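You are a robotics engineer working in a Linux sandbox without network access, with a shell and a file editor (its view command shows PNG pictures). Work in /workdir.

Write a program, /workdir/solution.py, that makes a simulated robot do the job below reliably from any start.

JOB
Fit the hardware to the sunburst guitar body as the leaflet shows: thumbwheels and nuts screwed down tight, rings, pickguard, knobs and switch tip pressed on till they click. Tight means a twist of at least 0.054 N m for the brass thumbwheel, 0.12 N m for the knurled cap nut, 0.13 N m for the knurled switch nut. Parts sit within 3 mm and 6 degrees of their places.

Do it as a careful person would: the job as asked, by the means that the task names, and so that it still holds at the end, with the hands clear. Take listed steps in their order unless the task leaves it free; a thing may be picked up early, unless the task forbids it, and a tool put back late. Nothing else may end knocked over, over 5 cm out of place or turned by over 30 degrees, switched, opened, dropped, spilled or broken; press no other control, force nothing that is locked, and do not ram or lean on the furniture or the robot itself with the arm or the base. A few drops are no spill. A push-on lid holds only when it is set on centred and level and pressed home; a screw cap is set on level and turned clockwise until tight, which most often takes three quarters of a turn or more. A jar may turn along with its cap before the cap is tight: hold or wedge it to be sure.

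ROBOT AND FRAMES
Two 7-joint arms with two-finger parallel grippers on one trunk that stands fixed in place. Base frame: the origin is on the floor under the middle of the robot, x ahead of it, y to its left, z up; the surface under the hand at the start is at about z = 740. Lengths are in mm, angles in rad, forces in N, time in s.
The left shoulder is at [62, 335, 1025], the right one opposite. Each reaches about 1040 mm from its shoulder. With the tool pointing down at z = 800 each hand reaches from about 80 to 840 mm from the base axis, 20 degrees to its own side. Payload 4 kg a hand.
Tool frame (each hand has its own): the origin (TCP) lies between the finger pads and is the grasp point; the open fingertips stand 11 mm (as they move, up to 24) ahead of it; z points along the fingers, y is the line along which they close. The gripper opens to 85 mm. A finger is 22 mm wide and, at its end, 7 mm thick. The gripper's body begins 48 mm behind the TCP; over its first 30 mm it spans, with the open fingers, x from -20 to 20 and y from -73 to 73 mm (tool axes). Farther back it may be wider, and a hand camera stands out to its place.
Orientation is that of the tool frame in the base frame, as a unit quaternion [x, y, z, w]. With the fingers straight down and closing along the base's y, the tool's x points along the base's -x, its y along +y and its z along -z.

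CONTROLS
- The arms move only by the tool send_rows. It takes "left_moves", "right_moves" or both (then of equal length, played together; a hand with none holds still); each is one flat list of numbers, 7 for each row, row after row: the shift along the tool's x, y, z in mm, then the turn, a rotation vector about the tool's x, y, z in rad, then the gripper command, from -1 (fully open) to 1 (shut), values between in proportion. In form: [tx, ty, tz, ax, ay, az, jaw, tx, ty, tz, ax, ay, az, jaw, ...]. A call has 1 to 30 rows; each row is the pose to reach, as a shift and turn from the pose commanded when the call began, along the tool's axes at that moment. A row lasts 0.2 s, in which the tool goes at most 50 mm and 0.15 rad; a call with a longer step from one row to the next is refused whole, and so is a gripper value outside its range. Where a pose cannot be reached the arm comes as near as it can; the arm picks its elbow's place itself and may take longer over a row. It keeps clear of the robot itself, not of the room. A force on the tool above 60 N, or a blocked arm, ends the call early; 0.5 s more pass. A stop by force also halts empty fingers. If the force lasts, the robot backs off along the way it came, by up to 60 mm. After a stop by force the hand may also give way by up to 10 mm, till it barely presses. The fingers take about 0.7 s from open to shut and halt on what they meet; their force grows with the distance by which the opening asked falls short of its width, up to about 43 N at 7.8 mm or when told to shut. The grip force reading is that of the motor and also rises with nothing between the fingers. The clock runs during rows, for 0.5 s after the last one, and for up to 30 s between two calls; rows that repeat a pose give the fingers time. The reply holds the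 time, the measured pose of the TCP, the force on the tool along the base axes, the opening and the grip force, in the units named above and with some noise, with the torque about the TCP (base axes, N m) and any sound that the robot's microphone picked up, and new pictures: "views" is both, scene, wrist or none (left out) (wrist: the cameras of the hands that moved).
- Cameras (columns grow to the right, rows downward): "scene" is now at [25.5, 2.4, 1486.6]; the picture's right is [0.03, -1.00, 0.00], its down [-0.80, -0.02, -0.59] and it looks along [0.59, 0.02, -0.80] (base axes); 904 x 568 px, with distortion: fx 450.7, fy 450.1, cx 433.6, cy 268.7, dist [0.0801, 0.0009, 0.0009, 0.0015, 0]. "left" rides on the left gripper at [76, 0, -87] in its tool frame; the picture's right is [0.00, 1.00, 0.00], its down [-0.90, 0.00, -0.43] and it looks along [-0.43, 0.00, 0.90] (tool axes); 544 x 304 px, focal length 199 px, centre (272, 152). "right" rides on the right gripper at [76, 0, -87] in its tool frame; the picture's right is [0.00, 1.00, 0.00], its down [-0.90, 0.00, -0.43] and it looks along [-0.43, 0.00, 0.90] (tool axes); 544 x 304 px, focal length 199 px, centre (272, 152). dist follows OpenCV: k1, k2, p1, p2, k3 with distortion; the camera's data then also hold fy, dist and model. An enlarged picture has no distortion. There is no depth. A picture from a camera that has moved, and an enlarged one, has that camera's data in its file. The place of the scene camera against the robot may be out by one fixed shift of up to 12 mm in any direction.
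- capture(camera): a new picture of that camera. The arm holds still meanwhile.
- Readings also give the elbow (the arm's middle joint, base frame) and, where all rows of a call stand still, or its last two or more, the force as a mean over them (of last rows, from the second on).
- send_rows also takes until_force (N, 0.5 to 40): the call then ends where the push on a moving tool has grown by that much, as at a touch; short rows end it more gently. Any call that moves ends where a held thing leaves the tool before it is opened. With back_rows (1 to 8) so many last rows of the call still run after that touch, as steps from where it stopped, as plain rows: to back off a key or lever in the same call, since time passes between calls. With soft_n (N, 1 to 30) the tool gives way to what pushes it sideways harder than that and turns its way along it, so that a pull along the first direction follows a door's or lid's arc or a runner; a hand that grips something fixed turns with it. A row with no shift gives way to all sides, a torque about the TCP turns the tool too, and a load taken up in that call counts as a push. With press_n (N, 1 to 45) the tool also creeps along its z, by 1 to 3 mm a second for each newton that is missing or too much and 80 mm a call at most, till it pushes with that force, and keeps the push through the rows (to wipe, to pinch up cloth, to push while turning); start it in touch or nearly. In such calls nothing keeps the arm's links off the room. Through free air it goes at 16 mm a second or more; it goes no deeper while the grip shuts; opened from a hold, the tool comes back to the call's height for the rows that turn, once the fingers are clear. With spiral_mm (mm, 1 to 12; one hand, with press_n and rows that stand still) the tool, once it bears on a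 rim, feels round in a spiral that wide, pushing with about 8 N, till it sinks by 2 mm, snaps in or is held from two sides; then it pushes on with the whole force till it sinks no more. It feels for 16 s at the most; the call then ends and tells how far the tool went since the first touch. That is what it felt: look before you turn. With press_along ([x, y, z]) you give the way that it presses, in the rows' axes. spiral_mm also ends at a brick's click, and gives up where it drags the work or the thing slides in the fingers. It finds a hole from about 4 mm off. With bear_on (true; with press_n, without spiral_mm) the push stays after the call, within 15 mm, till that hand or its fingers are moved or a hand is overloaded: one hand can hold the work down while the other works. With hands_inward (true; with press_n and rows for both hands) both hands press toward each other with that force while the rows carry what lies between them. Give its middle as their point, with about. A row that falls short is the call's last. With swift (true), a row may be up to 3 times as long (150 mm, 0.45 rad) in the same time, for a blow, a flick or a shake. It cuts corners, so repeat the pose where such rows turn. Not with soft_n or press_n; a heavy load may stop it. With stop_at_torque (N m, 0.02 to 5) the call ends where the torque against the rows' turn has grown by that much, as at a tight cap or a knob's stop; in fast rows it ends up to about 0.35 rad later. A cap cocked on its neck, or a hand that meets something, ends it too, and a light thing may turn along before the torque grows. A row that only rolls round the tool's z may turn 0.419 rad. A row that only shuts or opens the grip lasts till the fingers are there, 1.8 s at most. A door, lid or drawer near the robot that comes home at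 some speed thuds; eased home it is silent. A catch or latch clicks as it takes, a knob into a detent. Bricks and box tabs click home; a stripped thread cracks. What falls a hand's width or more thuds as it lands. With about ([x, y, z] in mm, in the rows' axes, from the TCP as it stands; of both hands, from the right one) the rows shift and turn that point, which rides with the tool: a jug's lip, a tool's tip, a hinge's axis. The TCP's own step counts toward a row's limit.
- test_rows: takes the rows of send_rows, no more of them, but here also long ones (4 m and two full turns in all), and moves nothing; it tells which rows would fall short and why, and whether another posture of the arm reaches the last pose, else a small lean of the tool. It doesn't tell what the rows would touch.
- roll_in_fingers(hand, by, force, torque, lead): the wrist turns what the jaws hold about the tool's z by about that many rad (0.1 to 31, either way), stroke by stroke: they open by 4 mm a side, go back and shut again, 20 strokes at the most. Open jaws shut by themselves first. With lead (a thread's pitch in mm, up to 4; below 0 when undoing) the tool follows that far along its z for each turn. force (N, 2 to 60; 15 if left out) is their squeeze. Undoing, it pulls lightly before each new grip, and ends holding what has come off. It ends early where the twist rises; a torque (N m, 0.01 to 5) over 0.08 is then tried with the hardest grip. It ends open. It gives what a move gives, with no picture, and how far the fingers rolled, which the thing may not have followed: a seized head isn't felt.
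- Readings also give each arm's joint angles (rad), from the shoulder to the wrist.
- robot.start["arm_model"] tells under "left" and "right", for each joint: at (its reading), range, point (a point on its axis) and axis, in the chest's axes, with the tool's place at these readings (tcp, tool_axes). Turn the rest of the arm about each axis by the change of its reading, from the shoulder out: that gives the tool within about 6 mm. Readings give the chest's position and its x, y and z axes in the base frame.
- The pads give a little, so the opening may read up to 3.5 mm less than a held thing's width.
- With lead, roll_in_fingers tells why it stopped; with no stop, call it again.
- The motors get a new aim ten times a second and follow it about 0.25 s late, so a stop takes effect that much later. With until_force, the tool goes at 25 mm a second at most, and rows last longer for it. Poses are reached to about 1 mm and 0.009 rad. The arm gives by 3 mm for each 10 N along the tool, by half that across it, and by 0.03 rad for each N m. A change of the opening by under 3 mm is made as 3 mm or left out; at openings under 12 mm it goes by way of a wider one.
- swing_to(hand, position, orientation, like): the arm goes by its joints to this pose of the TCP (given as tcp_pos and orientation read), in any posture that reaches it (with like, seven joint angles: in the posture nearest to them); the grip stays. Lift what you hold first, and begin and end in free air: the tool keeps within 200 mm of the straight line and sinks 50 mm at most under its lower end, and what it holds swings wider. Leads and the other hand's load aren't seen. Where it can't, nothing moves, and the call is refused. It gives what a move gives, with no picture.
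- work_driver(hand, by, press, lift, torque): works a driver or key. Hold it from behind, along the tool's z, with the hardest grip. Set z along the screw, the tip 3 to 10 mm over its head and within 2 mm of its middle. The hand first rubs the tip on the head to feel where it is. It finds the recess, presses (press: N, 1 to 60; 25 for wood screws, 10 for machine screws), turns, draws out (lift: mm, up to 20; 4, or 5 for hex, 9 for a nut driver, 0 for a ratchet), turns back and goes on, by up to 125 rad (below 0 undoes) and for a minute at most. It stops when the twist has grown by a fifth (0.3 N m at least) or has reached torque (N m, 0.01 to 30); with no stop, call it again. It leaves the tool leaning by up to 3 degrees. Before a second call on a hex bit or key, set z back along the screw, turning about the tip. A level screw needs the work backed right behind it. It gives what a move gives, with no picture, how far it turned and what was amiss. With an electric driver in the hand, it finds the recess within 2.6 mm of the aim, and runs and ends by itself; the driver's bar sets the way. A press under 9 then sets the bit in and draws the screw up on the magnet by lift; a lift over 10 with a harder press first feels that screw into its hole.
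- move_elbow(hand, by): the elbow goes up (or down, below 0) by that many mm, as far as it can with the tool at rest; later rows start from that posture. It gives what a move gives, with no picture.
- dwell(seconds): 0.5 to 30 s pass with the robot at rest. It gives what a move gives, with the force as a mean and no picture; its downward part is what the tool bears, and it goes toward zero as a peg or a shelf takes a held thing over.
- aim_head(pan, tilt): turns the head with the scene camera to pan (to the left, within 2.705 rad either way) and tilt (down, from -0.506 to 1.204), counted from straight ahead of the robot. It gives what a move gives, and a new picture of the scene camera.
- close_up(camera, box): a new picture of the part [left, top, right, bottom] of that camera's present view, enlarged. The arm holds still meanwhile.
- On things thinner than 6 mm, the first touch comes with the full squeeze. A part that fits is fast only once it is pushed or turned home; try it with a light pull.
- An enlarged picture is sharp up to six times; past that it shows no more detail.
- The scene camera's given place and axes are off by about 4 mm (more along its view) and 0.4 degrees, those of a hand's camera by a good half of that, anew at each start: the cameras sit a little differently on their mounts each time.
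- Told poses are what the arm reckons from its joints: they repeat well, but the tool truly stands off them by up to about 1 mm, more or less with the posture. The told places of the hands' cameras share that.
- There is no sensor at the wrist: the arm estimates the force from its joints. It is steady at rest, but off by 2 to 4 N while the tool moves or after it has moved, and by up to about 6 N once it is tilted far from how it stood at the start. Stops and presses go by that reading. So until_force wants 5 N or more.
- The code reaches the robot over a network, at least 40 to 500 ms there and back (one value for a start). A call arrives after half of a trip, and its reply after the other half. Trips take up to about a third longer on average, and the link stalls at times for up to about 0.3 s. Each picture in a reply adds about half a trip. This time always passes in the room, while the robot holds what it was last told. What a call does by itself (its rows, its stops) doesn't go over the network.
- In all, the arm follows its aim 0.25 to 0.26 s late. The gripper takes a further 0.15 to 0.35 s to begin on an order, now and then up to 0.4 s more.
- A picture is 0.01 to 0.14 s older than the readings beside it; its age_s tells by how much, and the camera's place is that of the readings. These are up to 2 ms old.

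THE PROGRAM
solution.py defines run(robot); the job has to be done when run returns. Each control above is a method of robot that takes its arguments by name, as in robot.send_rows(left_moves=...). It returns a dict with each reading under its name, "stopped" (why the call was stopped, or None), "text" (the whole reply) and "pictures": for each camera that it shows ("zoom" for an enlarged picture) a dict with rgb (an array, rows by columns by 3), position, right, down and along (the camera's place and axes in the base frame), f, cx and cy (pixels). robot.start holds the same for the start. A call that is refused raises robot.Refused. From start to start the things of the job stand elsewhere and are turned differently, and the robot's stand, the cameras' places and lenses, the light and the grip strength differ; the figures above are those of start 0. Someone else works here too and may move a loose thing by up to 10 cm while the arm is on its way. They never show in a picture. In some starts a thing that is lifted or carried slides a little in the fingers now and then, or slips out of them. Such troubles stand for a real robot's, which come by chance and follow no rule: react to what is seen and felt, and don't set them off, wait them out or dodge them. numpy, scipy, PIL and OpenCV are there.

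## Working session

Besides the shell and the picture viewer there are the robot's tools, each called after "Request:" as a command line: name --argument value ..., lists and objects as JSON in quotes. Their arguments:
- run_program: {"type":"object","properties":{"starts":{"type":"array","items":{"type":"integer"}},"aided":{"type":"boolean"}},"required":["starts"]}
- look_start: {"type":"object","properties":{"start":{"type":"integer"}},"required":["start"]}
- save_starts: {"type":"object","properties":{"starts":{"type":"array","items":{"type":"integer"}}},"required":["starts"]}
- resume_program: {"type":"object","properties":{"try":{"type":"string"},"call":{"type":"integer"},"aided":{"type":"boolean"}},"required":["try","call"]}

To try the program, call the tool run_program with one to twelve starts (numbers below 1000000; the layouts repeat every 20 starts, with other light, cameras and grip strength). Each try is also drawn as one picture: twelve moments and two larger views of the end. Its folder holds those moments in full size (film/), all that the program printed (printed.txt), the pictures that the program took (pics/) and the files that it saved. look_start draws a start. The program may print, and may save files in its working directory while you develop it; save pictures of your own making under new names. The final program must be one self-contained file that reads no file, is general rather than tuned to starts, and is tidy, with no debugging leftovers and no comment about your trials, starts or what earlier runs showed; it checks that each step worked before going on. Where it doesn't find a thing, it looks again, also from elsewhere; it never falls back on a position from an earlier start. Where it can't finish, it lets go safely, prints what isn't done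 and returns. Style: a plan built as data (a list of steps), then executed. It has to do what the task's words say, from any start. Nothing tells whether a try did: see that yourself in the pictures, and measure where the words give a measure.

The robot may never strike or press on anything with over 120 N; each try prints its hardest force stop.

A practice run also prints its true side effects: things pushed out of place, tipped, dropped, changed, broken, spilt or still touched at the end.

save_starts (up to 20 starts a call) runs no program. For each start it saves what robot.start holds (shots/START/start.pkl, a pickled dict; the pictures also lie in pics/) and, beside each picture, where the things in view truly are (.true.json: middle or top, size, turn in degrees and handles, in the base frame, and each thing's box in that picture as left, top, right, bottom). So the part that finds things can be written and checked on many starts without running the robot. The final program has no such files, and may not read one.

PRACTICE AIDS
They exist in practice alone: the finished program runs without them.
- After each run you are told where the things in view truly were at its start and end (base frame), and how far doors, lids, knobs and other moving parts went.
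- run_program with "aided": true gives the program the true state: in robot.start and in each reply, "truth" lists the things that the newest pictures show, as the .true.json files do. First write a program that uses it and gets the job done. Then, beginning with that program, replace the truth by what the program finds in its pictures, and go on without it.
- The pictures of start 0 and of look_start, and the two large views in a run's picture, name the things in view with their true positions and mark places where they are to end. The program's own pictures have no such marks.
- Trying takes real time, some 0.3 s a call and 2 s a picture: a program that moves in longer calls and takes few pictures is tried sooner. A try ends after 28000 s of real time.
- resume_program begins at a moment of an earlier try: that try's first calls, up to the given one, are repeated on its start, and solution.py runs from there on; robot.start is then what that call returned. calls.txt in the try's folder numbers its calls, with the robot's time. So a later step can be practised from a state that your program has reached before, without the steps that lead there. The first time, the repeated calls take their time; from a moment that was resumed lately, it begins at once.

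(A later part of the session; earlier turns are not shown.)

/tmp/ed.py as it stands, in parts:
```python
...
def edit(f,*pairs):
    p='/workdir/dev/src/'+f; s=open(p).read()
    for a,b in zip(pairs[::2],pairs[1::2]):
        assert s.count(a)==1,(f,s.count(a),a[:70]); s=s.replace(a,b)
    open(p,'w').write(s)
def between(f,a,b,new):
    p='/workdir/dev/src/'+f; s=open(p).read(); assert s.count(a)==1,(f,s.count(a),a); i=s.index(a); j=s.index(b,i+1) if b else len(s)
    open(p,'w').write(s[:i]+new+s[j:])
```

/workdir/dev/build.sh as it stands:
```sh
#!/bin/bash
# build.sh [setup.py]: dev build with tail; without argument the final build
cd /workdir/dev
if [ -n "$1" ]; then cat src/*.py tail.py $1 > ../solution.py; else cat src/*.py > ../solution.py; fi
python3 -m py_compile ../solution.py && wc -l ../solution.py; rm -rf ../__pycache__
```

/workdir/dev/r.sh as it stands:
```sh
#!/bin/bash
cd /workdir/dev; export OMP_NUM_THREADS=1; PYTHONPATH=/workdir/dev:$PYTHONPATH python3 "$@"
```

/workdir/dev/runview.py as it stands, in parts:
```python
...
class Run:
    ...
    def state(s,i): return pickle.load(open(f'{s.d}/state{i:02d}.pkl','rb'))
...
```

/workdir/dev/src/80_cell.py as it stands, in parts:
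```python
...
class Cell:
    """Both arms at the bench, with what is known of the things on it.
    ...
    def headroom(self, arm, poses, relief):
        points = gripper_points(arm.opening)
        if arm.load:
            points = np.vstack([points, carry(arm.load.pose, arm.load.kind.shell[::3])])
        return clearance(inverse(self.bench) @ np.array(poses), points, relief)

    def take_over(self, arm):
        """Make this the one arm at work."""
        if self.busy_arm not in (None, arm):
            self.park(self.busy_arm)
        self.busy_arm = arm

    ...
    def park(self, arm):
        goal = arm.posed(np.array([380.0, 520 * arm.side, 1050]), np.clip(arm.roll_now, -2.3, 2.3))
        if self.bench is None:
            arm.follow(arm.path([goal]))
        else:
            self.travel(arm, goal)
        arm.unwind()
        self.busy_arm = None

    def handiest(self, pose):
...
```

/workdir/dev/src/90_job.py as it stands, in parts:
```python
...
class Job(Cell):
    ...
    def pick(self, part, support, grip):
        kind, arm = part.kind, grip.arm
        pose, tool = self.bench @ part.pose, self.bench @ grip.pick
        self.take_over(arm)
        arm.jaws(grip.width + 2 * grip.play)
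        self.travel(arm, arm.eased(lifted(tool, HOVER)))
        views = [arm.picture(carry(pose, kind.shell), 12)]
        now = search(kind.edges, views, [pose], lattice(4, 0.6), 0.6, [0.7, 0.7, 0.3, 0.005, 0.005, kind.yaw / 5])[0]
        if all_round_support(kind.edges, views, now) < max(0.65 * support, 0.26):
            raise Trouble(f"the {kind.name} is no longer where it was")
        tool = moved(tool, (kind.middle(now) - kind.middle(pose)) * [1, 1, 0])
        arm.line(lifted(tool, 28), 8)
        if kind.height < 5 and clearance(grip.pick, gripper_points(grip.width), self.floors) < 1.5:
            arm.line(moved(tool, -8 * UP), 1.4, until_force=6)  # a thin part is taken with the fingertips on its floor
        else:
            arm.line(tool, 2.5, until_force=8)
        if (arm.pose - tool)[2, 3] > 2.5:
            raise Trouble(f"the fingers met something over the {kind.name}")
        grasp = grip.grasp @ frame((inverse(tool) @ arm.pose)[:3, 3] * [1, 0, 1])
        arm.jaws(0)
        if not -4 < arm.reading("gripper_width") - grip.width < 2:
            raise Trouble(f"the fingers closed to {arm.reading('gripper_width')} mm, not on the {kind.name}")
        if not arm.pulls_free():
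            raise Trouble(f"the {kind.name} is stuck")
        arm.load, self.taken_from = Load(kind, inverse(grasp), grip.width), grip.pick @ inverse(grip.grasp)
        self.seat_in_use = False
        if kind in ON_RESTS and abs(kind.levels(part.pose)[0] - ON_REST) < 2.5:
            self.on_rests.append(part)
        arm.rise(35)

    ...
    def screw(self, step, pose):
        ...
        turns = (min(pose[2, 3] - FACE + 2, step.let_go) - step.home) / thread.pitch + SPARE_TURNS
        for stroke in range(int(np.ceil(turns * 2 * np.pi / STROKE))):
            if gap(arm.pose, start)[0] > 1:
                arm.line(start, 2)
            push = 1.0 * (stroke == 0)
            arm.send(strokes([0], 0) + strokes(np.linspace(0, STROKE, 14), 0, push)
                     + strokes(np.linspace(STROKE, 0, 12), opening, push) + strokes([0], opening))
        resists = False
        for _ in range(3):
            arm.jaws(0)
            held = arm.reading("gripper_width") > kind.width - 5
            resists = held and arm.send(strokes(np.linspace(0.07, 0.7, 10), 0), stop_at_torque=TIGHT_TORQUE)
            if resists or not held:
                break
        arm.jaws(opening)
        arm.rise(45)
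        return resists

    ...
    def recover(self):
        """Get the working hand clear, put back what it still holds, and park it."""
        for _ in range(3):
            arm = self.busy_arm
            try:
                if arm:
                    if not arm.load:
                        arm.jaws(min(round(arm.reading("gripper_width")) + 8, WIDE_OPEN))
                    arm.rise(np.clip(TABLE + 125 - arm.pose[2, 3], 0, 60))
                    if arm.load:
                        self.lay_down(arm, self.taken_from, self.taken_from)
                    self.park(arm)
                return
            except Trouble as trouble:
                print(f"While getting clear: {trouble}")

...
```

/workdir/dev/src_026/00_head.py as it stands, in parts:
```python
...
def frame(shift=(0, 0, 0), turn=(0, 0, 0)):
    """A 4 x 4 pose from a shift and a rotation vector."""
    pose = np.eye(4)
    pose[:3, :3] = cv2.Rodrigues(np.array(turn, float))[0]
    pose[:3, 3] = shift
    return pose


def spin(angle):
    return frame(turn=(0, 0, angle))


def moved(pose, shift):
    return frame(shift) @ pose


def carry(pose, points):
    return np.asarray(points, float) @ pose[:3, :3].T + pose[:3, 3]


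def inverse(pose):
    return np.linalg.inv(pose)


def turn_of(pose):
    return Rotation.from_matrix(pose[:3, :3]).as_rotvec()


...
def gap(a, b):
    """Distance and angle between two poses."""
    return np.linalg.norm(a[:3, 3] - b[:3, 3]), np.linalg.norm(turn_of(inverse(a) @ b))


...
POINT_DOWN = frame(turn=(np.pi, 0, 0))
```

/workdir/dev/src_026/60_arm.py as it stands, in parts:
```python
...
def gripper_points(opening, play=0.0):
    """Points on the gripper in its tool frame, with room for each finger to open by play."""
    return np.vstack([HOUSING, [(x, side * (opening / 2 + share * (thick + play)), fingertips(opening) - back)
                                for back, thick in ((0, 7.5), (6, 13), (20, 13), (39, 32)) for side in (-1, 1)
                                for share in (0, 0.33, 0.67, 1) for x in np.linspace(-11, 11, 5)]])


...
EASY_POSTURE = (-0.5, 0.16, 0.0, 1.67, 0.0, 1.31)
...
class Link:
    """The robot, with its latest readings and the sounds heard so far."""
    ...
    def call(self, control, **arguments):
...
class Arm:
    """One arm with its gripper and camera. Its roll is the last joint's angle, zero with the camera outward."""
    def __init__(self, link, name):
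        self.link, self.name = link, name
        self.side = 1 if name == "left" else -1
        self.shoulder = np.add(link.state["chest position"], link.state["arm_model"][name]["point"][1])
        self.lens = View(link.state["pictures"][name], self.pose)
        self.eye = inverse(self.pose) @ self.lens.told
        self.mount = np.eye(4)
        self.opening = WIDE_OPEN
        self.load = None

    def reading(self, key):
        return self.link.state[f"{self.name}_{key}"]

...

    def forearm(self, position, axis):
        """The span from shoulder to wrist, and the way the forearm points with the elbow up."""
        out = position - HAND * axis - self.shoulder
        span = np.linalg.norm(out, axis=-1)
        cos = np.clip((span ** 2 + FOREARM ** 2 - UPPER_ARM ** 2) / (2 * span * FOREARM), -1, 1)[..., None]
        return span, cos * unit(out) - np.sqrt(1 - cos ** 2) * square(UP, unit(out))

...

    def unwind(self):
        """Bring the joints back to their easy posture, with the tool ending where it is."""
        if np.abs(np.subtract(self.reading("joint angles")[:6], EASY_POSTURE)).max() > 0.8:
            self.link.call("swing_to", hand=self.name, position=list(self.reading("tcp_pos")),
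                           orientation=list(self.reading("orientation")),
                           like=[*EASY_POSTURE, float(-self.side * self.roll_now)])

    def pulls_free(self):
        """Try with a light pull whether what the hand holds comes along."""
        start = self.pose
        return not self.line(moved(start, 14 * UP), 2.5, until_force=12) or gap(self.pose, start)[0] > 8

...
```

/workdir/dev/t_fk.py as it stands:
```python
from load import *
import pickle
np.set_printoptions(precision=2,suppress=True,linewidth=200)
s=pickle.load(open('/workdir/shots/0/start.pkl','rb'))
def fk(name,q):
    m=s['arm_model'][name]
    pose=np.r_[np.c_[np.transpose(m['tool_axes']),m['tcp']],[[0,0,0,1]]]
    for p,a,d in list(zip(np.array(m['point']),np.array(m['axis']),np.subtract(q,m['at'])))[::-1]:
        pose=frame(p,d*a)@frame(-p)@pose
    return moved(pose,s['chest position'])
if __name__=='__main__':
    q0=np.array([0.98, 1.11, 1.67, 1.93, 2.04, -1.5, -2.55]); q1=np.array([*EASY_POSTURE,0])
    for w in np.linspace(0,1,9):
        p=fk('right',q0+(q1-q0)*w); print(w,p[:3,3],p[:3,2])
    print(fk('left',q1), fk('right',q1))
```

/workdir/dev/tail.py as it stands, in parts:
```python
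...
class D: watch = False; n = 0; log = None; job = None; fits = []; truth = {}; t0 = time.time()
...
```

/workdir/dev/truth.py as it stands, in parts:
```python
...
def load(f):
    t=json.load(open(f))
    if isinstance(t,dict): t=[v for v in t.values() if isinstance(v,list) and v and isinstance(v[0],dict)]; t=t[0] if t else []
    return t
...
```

```bash
cd /workdir/dev; cat > t_fk2.py <<'E'
from t_fk import *
rng=np.random.default_rng(0)
m=s['arm_model']['right']; R=np.array(m['range'])
def elbow(q):
    pose=frame(m['point'][3])
    for p,a,d in list(zip(np.array(m['point']),np.array(m['axis']),np.subtract(q,m['at'])))[:3][::-1]:
        pose=frame(p,d*a)@frame(-p)@pose
    return pose[:3,3]+s['chest position']
out=[]
for k in range(400):
    goal=frame((380,-520,1050))@spin(rng.uniform(-3.2,3.2))@POINT_DOWN
    f=lambda q:(lambda d:np.r_[d[:3,3]/300,turn_of(d)])(inverse(goal)@fk('right',q))
    r=least_squares(f,rng.uniform(R[:,0],R[:,1]),bounds=(R[:,0],R[:,1]),max_nfev=40)
    if r.cost>1e-3: continue
    q=r.x; e=np.r_[EASY_POSTURE,np.clip(q[6],-2.3,2.3)]
    P=np.array([carry(fk('right',q+(e-q)*w),gripper_points(85.0)) for w in np.linspace(0,1,21)]).reshape(-1,3)
    low=P[P[:,2]<1000]
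    out.append((P[:,2].min(),q,elbow(q),low[:,1].max() if len(low) else -999,low[:,0].max() if len(low) else 0))
out.sort(key=lambda o:o[0])
print(len(out))
for o in out[::len(out)//45]: print('%.0f'%o[0],o[1],o[2].round(),'%.0f %.0f'%o[3:])
E
./r.sh t_fk2.py
```

```text
227
945 [ 0.29  1.07  2.2   1.71 -0.92  2.03 -2.12] [ 421. -239. 1223.] -463 373
955 [-1.25  1.13 -2.16  1.68  1.02  2.03  2.97] [ 165. -694. 1209.] -363 420
963 [-1.43  0.83 -1.83  1.68  0.82  1.68  2.5 ] [  89. -635. 1313.] -414 430
974 [ 0.49  0.67  1.79  1.7  -0.65  1.61 -2.35] [ 300. -216. 1351.] -464 388
992 [-1.48  0.56 -1.51  1.64  0.56  1.48 -1.43] [  68. -548. 1385.] -488 430
1005 [ 0.49  0.41  1.47  1.69 -0.41  1.43 -2.13] [ 217. -258. 1409.] -999 0
1007 [-1.45  0.44 -1.33  1.64  0.43  1.41  1.68] [  70. -502. 1409.] -999 0
1011 [ 0.44  0.81  1.95  1.72  2.38 -1.72 -3.02] [ 346. -210. 1310.] -999 0
1015 [-1.37  0.4  -1.19  1.61  0.38  1.4   2.26] [  83. -486. 1415.] -999 0
1016 [-1.41  0.87 -1.86  1.64 -2.31 -1.74 -0.23] [  97. -644. 1302.] -999 0
1020 [ 0.45  0.78  1.9   1.69  2.41 -1.71  1.42] [ 337. -213. 1320.] -999 0
1022 [-1.46  0.74 -1.72  1.64 -2.41 -1.62  1.99] [  79. -609. 1339.] -999 0
1023 [-1.49  0.69 -1.68  1.66 -2.45 -1.56  1.93] [  70. -593. 1353.] -999 0
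1028 [-1.26  0.27 -0.92  1.64  0.22  1.34 -0.93] [  86. -435. 1431.] -999 0
1031 [-1.22  0.26 -0.87  1.65  0.2   1.33  0.61] [  88. -429. 1433.] -999 0
1031 [ 0.5   0.38  1.45  1.69  2.76 -1.41  1.65] [ 209. -261. 1413.] -999 0
1032 [-1.19  0.25 -0.81  1.65  0.18  1.33 -3.05] [  90. -424. 1434.] -999 0
1034 [ 0.38  0.27  1.18  1.69  2.89 -1.35 -1.54] [ 172. -295. 1429.] -999 0
1035 [ 0.09  0.19  0.77  1.69  3.01 -1.32 -1.99] [ 142. -329. 1438.] -999 0
1035 [-0.92  0.19 -0.46  1.66 -3.05 -1.31  2.69] [ 102. -395. 1438.] -999 0
1036 [ 0.04  0.18  0.69  1.69  3.03 -1.32  1.34] [ 138. -334. 1438.] -999 0
1036 [-1.11  0.24 -0.74  1.63 -2.96 -1.34 -1.71] [  97. -421. 1434.] -999 0
1036 [-0.98  0.23 -0.57  1.62  0.13  1.35  1.55] [ 106. -409. 1436.] -999 0
1037 [ 1.48 -0.46  1.59  1.74 -2.67 -1.39 -0.31] [  56. -511. 1405.] -999 0
1037 [-2.7  -0.69 -1.36  1.67 -0.68  1.6  -2.3 ] [ 302. -204. 1345.] -999 0
1038 [ 1.56 -0.68  1.4   1.71  0.67  1.55 -2.65] [  68. -589. 1357.] -999 0
1038 [ 1.57 -0.68  1.39  1.71  0.69  1.56  2.03] [  70. -591. 1355.] -999 0
1038 [ 1.54 -0.39  1.74  1.71 -2.75 -1.37 -2.12] [  68. -483. 1417.] -999 0
1039 [ 1.78 -1.07  1.03  1.69  0.96  1.97  1.61] [ 146. -687. 1231.] -999 0
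1039 [ 1.6  -0.73  1.36  1.7   0.72  1.61 -0.05] [  78. -607. 1341.] -999 0
1039 [ 1.55 -0.59  1.5   1.7  -2.55 -1.5   0.23] [  68. -559. 1378.] -999 0
1039 [-0.67  0.17 -0.16  1.66  0.03  1.31 -2.48] [ 111. -378. 1440.] -999 0
1039 [-0.42  0.16  0.14  1.67 -0.02  1.31 -0.98] [ 120. -363. 1440.] -999 0
1039 [ 1.77 -0.23  2.17  1.69 -2.95 -1.32 -1.7 ] [  93. -416. 1436.] -999 0
1039 [ 2.45 -0.16  3.04  1.67  0.02  1.31 -0.78] [ 123. -358. 1440.] -999 0
1039 [ 1.81 -1.11  0.98  1.69 -2.16 -2.03 -0.09] [ 158. -691. 1217.] -999 0
1039 [ 1.6  -0.33  1.87  1.7  -2.81 -1.36  0.18] [  78. -462. 1424.] -999 0
1039 [ 2.8  -0.17 -2.83  1.66 -0.05  1.32 -0.19] [ 136. -338. 1439.] -999 0
1039 [-2.98 -0.26 -2.17  1.65 -0.22  1.35  2.25] [ 171. -296. 1430.] -999 0
1039 [ 3.04 -0.2  -2.54  1.65  3.03 -1.33 -0.3 ] [ 148. -322. 1437.] -999 0
1039 [ 1.64 -0.3   1.94  1.69 -2.86 -1.34 -0.32] [  82. -447. 1429.] -999 0
1039 [-2.97 -0.27 -2.16  1.65 -0.23  1.35 -2.02] [ 171. -295. 1429.] -999 0
1039 [ 1.55 -0.45  1.67  1.7  -2.68 -1.41 -0.33] [  69. -509. 1406.] -999 0
1039 [ 1.81 -1.1   0.99  1.69  0.98  2.01  1.69] [ 156. -690. 1220.] -999 0
1039 [ 3.05 -0.2  -2.53  1.65 -0.11  1.33  2.77] [ 148. -321. 1436.] -999 0
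1039 [-2.82 -0.88 -1.19  1.62  2.31 -1.83  0.25] [ 369. -217. 1287.] -999 0
```

```bash
cd /workdir/dev; python3 - <<'E'
from ed import *
edit('src/60_arm.py',
'''        self.shoulder = np.add(link.state["chest position"], link.state["arm_model"][name]["point"][1])
''','''        self.model = link.state["arm_model"][name]
        self.shoulder = np.add(link.state["chest position"], self.model["point"][1])
''',
'''    def forearm(self, position, axis):
''','''    def reckon(self, joints):
        """The tool's pose at these joint angles."""
        pose = np.r_[np.c_[np.transpose(self.model["tool_axes"]), self.model["tcp"]], [[0, 0, 0, 1]]]
        changes = np.subtract(joints, self.model["at"])[:, None] * self.model["axis"]
        for point, change in zip(np.array(self.model["point"])[::-1], changes[::-1]):
            pose = frame(point, change) @ moved(pose, -point)
        return moved(pose, self.link.state["chest position"])

    def forearm(self, position, axis):
''')
between('src/60_arm.py','    def unwind(self):','    def pulls_free(self):','''    def swing(self, joints):
        pose = self.reckon(joints)
        self.link.call("swing_to", hand=self.name, position=pose[:3, 3].tolist(), like=joints.tolist(),
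                       orientation=Rotation.from_matrix(pose[:3, :3]).as_quat().tolist())

''')
edit('src/80_cell.py',
'''        self.take_over(arm)
        reliefs = self.reliefs()

        def aside''','''        self.take_over(arm)
        if arm.reading("joint angles")[5] < 0:  # the wrist has flipped over
            self.unwind(arm)
        reliefs = self.reliefs()

        def aside''',
'''        arm.unwind()
        self.busy_arm = None
''','''        self.unwind(arm)
        self.busy_arm = None

    def unwind(self, arm):
        """Swing joints that have wound up back to their easy posture, if the way there is free."""
        joints = np.array(arm.reading("joint angles"))
        change = np.r_[EASY_POSTURE, np.clip(joints[6], -2.3, 2.3)] - joints
        way = np.linspace(joints, joints + change, int(np.abs(change).max() / 0.5) + 2)[1:]
        if np.abs(change).max() > 0.8 and (self.bench is None or self.headroom(
                arm, [arm.reckon(stop) for stop in np.linspace(joints, way[-1], 30)], self.reliefs()[1]).min() > 25):
            for stop in way:
                arm.swing(stop)
''')
edit('src/90_job.py','''        for _ in range(3):
            arm = self.busy_arm
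''','''        for attempt in range(3):
            arm = self.busy_arm
''','''0, 60))
                    if arm.load:
''','''0, 60))
                    if attempt:
                        self.unwind(arm)
                    if arm.load:
''')
E
cat ed.py; sed -n '/def swing/,/def pulls_free/p' src/60_arm.py
python3 - <<'E'
import pickle,numpy as np,glob
for i in range(20):
    s=pickle.load(open(f'/workdir/shots/{i}/start.pkl','rb')); print(i,s['left_joint angles'],s['right_joint angles'],s['chest axes'][0],s['chest axes'][2])
E
```

```text
import sys
def edit(f,*pairs):
    p='/workdir/dev/src/'+f; s=open(p).read()
    for a,b in zip(pairs[::2],pairs[1::2]):
        assert s.count(a)==1,(f,s.count(a),a[:70]); s=s.replace(a,b)
    open(p,'w').write(s)
def between(f,a,b,new):
    p='/workdir/dev/src/'+f; s=open(p).read(); assert s.count(a)==1,(f,s.count(a),a); i=s.index(a); j=s.index(b,i+1) if b else len(s)
    open(p,'w').write(s[:i]+new+s[j:])
0 [0.298, 0.394, -0.384, 1.367, 0.145, 1.407, 2.463] [-0.574, 0.562, -1.002, 1.534, 0.483, 1.312, 2.662] [1.0, 0.0004, 0.0] [0.0, 0.0, 1.0]
1 [0.405, 0.648, -0.298, 0.908, 0.18, 1.609, 2.501] [2.107, -0.675, 1.347, 1.604, 0.661, 1.682, 2.409] [1.0, 0.0004, 0.0] [0.0, 0.0, 1.0]
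2 [0.145, 0.572, -0.513, 1.222, 0.274, 1.412, 2.51] [-0.756, 0.644, -1.485, 1.573, 0.642, 1.518, 2.395] [1.0, 0.0004, 0.0] [0.0, 0.0, 1.0]
3 [0.033, 0.421, -0.728, 1.442, 0.279, 1.384, 2.374] [-0.833, 0.672, -1.559, 1.623, 0.672, 1.522, 2.381] [1.0, 0.0004, 0.0] [0.0, 0.0, 1.0]
4 [0.475, 0.66, -0.19, 0.843, 0.117, 1.646, 2.524] [2.129, -0.674, 1.433, 1.688, 0.665, 1.564, 2.4] [1.0, 0.0004, 0.0] [0.0, 0.0, 1.0]
5 [0.6, 0.721, -0.021, 0.73, 0.012, 1.691, 2.527] [0.262, 0.227, 0.887, 1.553, -0.176, 1.447, -2.508] [1.0, 0.0, 0.0] [0.0, 0.0, 1.0]
6 [0.878, 0.339, 0.136, 1.442, -0.045, 1.365, 2.402] [0.241, 0.34, 0.902, 1.478, -0.267, 1.452, -2.477] [1.0, 0.0, 0.0] [0.0, 0.0, 1.0]
7 [0.103, 0.309, -0.51, 1.407, 0.15, 1.464, 2.534] [-0.389, 0.578, -1.075, 1.466, 0.51, 1.398, 2.436] [1.0, 0.0004, 0.0] [0.0, 0.0, 1.0]
8 [0.36, 0.627, -0.354, 0.84, 0.208, 1.705, 2.517] [-0.866, 0.644, -1.573, 1.599, 0.644, 1.548, 2.419] [1.0, 0.0004, 0.0] [0.0, 0.0, 1.0]
9 [0.375, 0.419, -0.351, 1.21, 0.141, 1.536, 2.438] [0.55, 0.531, 1.072, 1.517, -0.469, 1.372, -2.583] [1.0, 0.0004, 0.0] [0.0, 0.0, 1.0]
10 [-0.164, 0.346, -0.85, 1.457, 0.258, 1.456, 2.454] [0.524, 0.48, 0.902, 1.529, -0.384, 1.318, -2.723] [1.0, 0.0, 0.0] [0.0, 0.0, 1.0]
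11 [0.229, 0.424, -0.497, 1.414, 0.202, 1.354, 2.409] [2.066, -0.644, 1.333, 1.573, 0.63, 1.71, 2.452] [1.0, 0.0004, 0.0] [0.0, 0.0, 1.0]
12 [0.806, 0.325, 0.03, 1.286, -0.009, 1.531, 2.363] [0.297, 0.367, 0.944, 1.435, -0.295, 1.489, -2.501] [1.0, 0.0, 0.0] [0.0, 0.0, 1.0]
13 [0.658, 0.293, -0.12, 1.466, 0.035, 1.384, 2.363] [0.908, 0.333, 1.506, 1.576, -0.333, 1.543, -2.534] [1.0, 0.0004, 0.0] [0.0, 0.0, 1.0]
14 [0.23, 0.426, -0.501, 1.403, 0.202, 1.365, 2.405] [-0.559, 0.578, -1.244, 1.499, 0.548, 1.456, 2.443] [1.0, 0.0004, 0.0] [0.0, 0.0, 1.0]
15 [0.59, 0.483, -0.066, 1.389, 0.031, 1.271, 2.482] [2.012, -0.646, 1.339, 1.653, 0.628, 1.642, 2.464] [1.0, 0.0004, 0.0] [0.0, 0.0, 1.0]
16 [0.241, 0.396, -0.445, 1.422, 0.173, 1.361, 2.449] [0.356, 0.476, 0.929, 1.541, -0.389, 1.319, -2.524] [1.0, 0.0004, 0.0] [0.0, 0.0, 1.0]
17 [0.747, 0.311, -0.002, 1.534, 0.0, 1.299, 2.391] [0.367, 0.527, 1.016, 1.379, -0.445, 1.475, -2.515] [1.0, 0.0004, 0.0] [0.0, 0.0, 1.0]
18 [0.209, 0.419, -0.518, 1.408, 0.208, 1.37, 2.41] [-0.661, 0.607, -1.389, 1.506, 0.597, 1.522, 2.419] [1.0, 0.0004, 0.0] [0.0, 0.0, 1.0]
19 [-0.08, 0.529, -0.71, 1.335, 0.34, 1.4, 2.522] [-0.859, 0.623, -1.555, 1.574, 0.625, 1.559, 2.438] [1.0, 0.0004, 0.0] [0.0, 0.0, 1.0]Traceback (most recent call last):
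  File "<stdin>", line 2, in <module>
  File "/workdir/dev/ed.py", line 3, in edit
    p='/workdir/dev/src/'+f; s=open(p).read()
                               ~~~~^^^
FileNotFoundError: [Errno 2] No such file or directory: '/workdir/dev/src/src/60_arm.py'
```

```bash
cd /workdir/dev; python3 - <<'E'
from ed import *
edit('60_arm.py',
'''        self.shoulder = np.add(link.state["chest position"], link.state["arm_model"][name]["point"][1])
''','''        self.model = link.state["arm_model"][name]
        self.shoulder = np.add(link.state["chest position"], self.model["point"][1])
''',
'''    def forearm(self, position, axis):
''','''    def reckon(self, joints):
        """The tool's pose at these joint angles."""
        pose = np.r_[np.c_[np.transpose(self.model["tool_axes"]), self.model["tcp"]], [[0, 0, 0, 1]]]
        changes = np.subtract(joints, self.model["at"])[:, None] * self.model["axis"]
        for point, change in zip(np.array(self.model["point"])[::-1], changes[::-1]):
            pose = frame(point, change) @ moved(pose, -point)
        return moved(pose, self.link.state["chest position"])

    def forearm(self, position, axis):
''')
between('60_arm.py','    def unwind(self):','    def pulls_free(self):','''    def swing(self, joints):
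        pose = self.reckon(joints)
        self.link.call("swing_to", hand=self.name, position=pose[:3, 3].tolist(), like=joints.tolist(),
                       orientation=Rotation.from_matrix(pose[:3, :3]).as_quat().tolist())

''')
edit('80_cell.py',
'''        self.take_over(arm)
        reliefs = self.reliefs()

        def aside''','''        self.take_over(arm)
        if arm.reading("joint angles")[5] < 0:  # the wrist has flipped over
            self.unwind(arm)
        reliefs = self.reliefs()

        def aside''',
'''        arm.unwind()
        self.busy_arm = None
''','''        self.unwind(arm)
        self.busy_arm = None

    def unwind(self, arm):
        """Swing joints that have wound up back to their easy posture, in stages, if the way there is free."""
        joints = np.array(arm.reading("joint angles"))
        easy = np.r_[EASY_POSTURE, np.clip(joints[6], -2.3, 2.3)]
        widest, way = np.abs(easy - joints).max(), [arm.reckon(stop) for stop in np.linspace(joints, easy, 30)]
        if widest > 0.8 and (self.bench is None or self.headroom(arm, way, self.reliefs()[1]).min() > 25):
            for stop in np.linspace(joints, easy, int(widest / 0.6) + 2)[1:]:
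                arm.swing(stop)
''')
edit('90_job.py','''        for _ in range(3):
            arm = self.busy_arm
''','''        for attempt in range(3):
            arm = self.busy_arm
''','''0, 60))
                    if arm.load:
''','''0, 60))
                    if attempt:
                        self.unwind(arm)
                    if arm.load:
''')
E
cat > s_post.py <<'E'
def run(robot):
    import pickle
    D.log = open('log.txt', 'w')
    s0 = pickle.load(open('/workdir/shots/1/start.pkl', 'rb')) if False else None
    link = Link(robot)
    print([k for k in robot.start])
    class R:
        Refused = robot.Refused
    cell = Cell.__new__(Cell); cell.link = link; cell.bench = None
    arm = Arm.__new__(Arm); arm.link, arm.name, arm.side = link, 'right', -1; arm.model = link.state['arm_model']['right']; arm.load = None; arm.opening = 85
    arm.shoulder = np.add(link.state["chest position"], arm.model["point"][1])
    def show(tag):
        s = link.state; print(tag, s['t'], np.array(s['right_tcp_pos']), np.array(s['right_joint angles']), np.array(s['right_elbow']), 'fk err', gap(arm.pose, arm.reckon(s['right_joint angles'])), s.get('stopped'))
    show('start')
    sw = Arm.swing
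    def swing(self, q): sw(self, q); show(str(q))
    Arm.swing = swing
    cell.unwind(arm)
E
./build.sh s_post.py
```

```text
1746 ../solution.py
```

Request:
resume_program --try "026_start21" --call 410

```text
start 21: the program ran to its end; ended at 1138 s after 5 calls; force stops 0; side effects: none; picture: runs/028_start21/film.png
truly, at the start (base frame, mm): chrome pickup middle [486.0, 269.0, 760.0], turned -88.0 degrees; chrome pickup middle [488.0, 151.0, 760.0], turned 92.0 degrees; saddle bridge middle [651.0, -500.0, 755.0], turned -179.0 degrees; tailpiece bar middle [812.0, -436.0, 750.0], turned -103.0 degrees; switch washer middle [610.0, -425.0, 756.0], turned -90.0 degrees; pickup ring middle [624.0, 277.0, 752.0], turned 2.0 degrees; pickup ring middle [603.0, 182.0, 752.0], turned -88.0 degrees; black pickguard middle [713.0, 227.0, 757.0], turned -88.0 degrees; brass thumbwheel middle [550.0, -470.0, 757.0], turned -90.0 degrees; knurled cap nut middle [456.0, -420.0, 754.0], turned 160.0 degrees; brass thumbwheel middle [550.0, -415.0, 757.0], turned -90.0 degrees; knurled cap nut middle [576.0, -636.0, 746.0], turned 59.0 degrees; gold volume knob middle [499.0, -511.0, 756.0], turned -167.0 degrees; gold volume knob middle [713.0, -399.0, 756.0], turned 101.0 degrees; black tone knob middle [692.0, -582.0, 748.0], turned -67.0 degrees; knurled switch nut middle [610.0, -480.0, 758.0], turned -90.0 degrees
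truly, at the end (base frame, mm): chrome pickup middle [511.0, 193.0, 760.0], turned -94.0 degrees; chrome pickup middle [464.0, -325.0, 755.0], turned 179.0 degrees; saddle bridge middle [599.0, -50.0, 799.0], turned 91.0 degrees; tailpiece bar middle [598.0, -1.0, 793.0], turned -89.0 degrees; switch washer middle [610.0, -425.0, 756.0], turned -90.0 degrees; pickup ring middle [624.0, 277.0, 752.0], turned 2.0 degrees; pickup ring middle [603.0, 182.0, 752.0], turned -88.0 degrees; black pickguard middle [713.0, 227.0, 757.0], turned -88.0 degrees; knurled cap nut middle [557.0, -1.0, 805.0], turned -137.0 degrees; brass thumbwheel middle [562.0, -51.0, 790.0], turned -74.0 degrees; knurled cap nut middle [639.0, 1.0, 805.0], turned 102.0 degrees; gold volume knob middle [499.0, -511.0, 756.0], turned -167.0 degrees; gold volume knob middle [713.0, -399.0, 756.0], turned 101.0 degrees; black tone knob middle [692.0, -582.0, 748.0], turned -67.0 degrees; knurled switch nut middle [610.0, -480.0, 758.0], turned -90.0 degrees; switch tip middle [454.0, -455.0, 753.0], turned -116.0 degrees
['stopped', 'text', 't', 'left_tcp_pos', 'left_orientation', 'left_ft_force', 'left_ft_torque', 'left_gripper_width', 'left_finger_force', 'left_joint angles', 'left_elbow', 'right_tcp_pos', 'right_orientation', 'right_ft_force', 'right_ft_torque', 'right_gripper_width', 'right_finger_force', 'right_joint angles', 'right_elbow', 'chest position', 'chest axes', 'head pan, tilt', '2.84 times; it has an f, cx and cy of its own', 'pictures', 'arm_model']
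start 1126.5 [ 464.8 -274.3  867.3] [ 0.98  1.11  1.67  1.93  2.04 -1.5  -2.55] [ 282.7  -20.9 1204.9] fk err (np.float64(0.3206848799243875), np.float64(0.0019168731226550807)) None
[ 0.68  0.92  1.34  1.87  1.63 -0.94 -2.5 ] 1129.1 [ 647.1 -376.6  889.9] [ 0.67  0.88  1.28  1.88  1.65 -0.89 -2.49] [ 325.  -135.  1288.1] fk err (np.float64(0.6314707926145922), np.float64(0.0019117439586082048)) None
[ 0.39  0.73  1.    1.82  1.22 -0.38 -2.45] 1131.5 [ 709.5 -547.1  972.7] [ 0.34  0.69  0.91  1.82  1.18 -0.32 -2.37] [ 320.1 -247.1 1345. ] fk err (np.float64(1.273738786385912), np.float64(0.0029096765798781966)) None
[ 0.09  0.54  0.67  1.77  0.81  0.18 -2.4 ] 1133.6 [ 616.  -685.3 1013.2] [ 0.1   0.54  0.67  1.77  0.84  0.18 -2.43] [ 280.7 -315.9 1383.1] fk err (np.float64(0.8618586278176437), np.float64(0.0026099590604000086)) None
[-0.2   0.35  0.33  1.72  0.41  0.75 -2.35] 1136.0 [ 479.4 -666.3 1007.6] [-0.18  0.35  0.37  1.72  0.39  0.74 -2.34] [ 203.8 -362.  1419.1] fk err (np.float64(0.71065511035107), np.float64(0.0024903954729198303)) None
[-0.5   0.16  0.    1.67  0.    1.31 -2.3 ] 1138.4 [ 386.5 -506.8 1049.9] [-0.46  0.16  0.05  1.67 -0.01  1.31 -2.29] [ 118.  -365.  1439.8] fk err (np.float64(0.679379081869017), np.float64(0.0002850400260295147)) None
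```

```bash
cd /workdir/dev; python3 mk_drop.py "12:2n,3u,4u 14:3u,11u,16u 6:3u,0u,6u 0:3u,16n,8u 9:3u,15u,12u 17:3u,2u,5u 11:16n,3u,14u 7:4n,5n,3u" 5 && ./build.sh s_drop.py
```

```text
1766 ../solution.py
```

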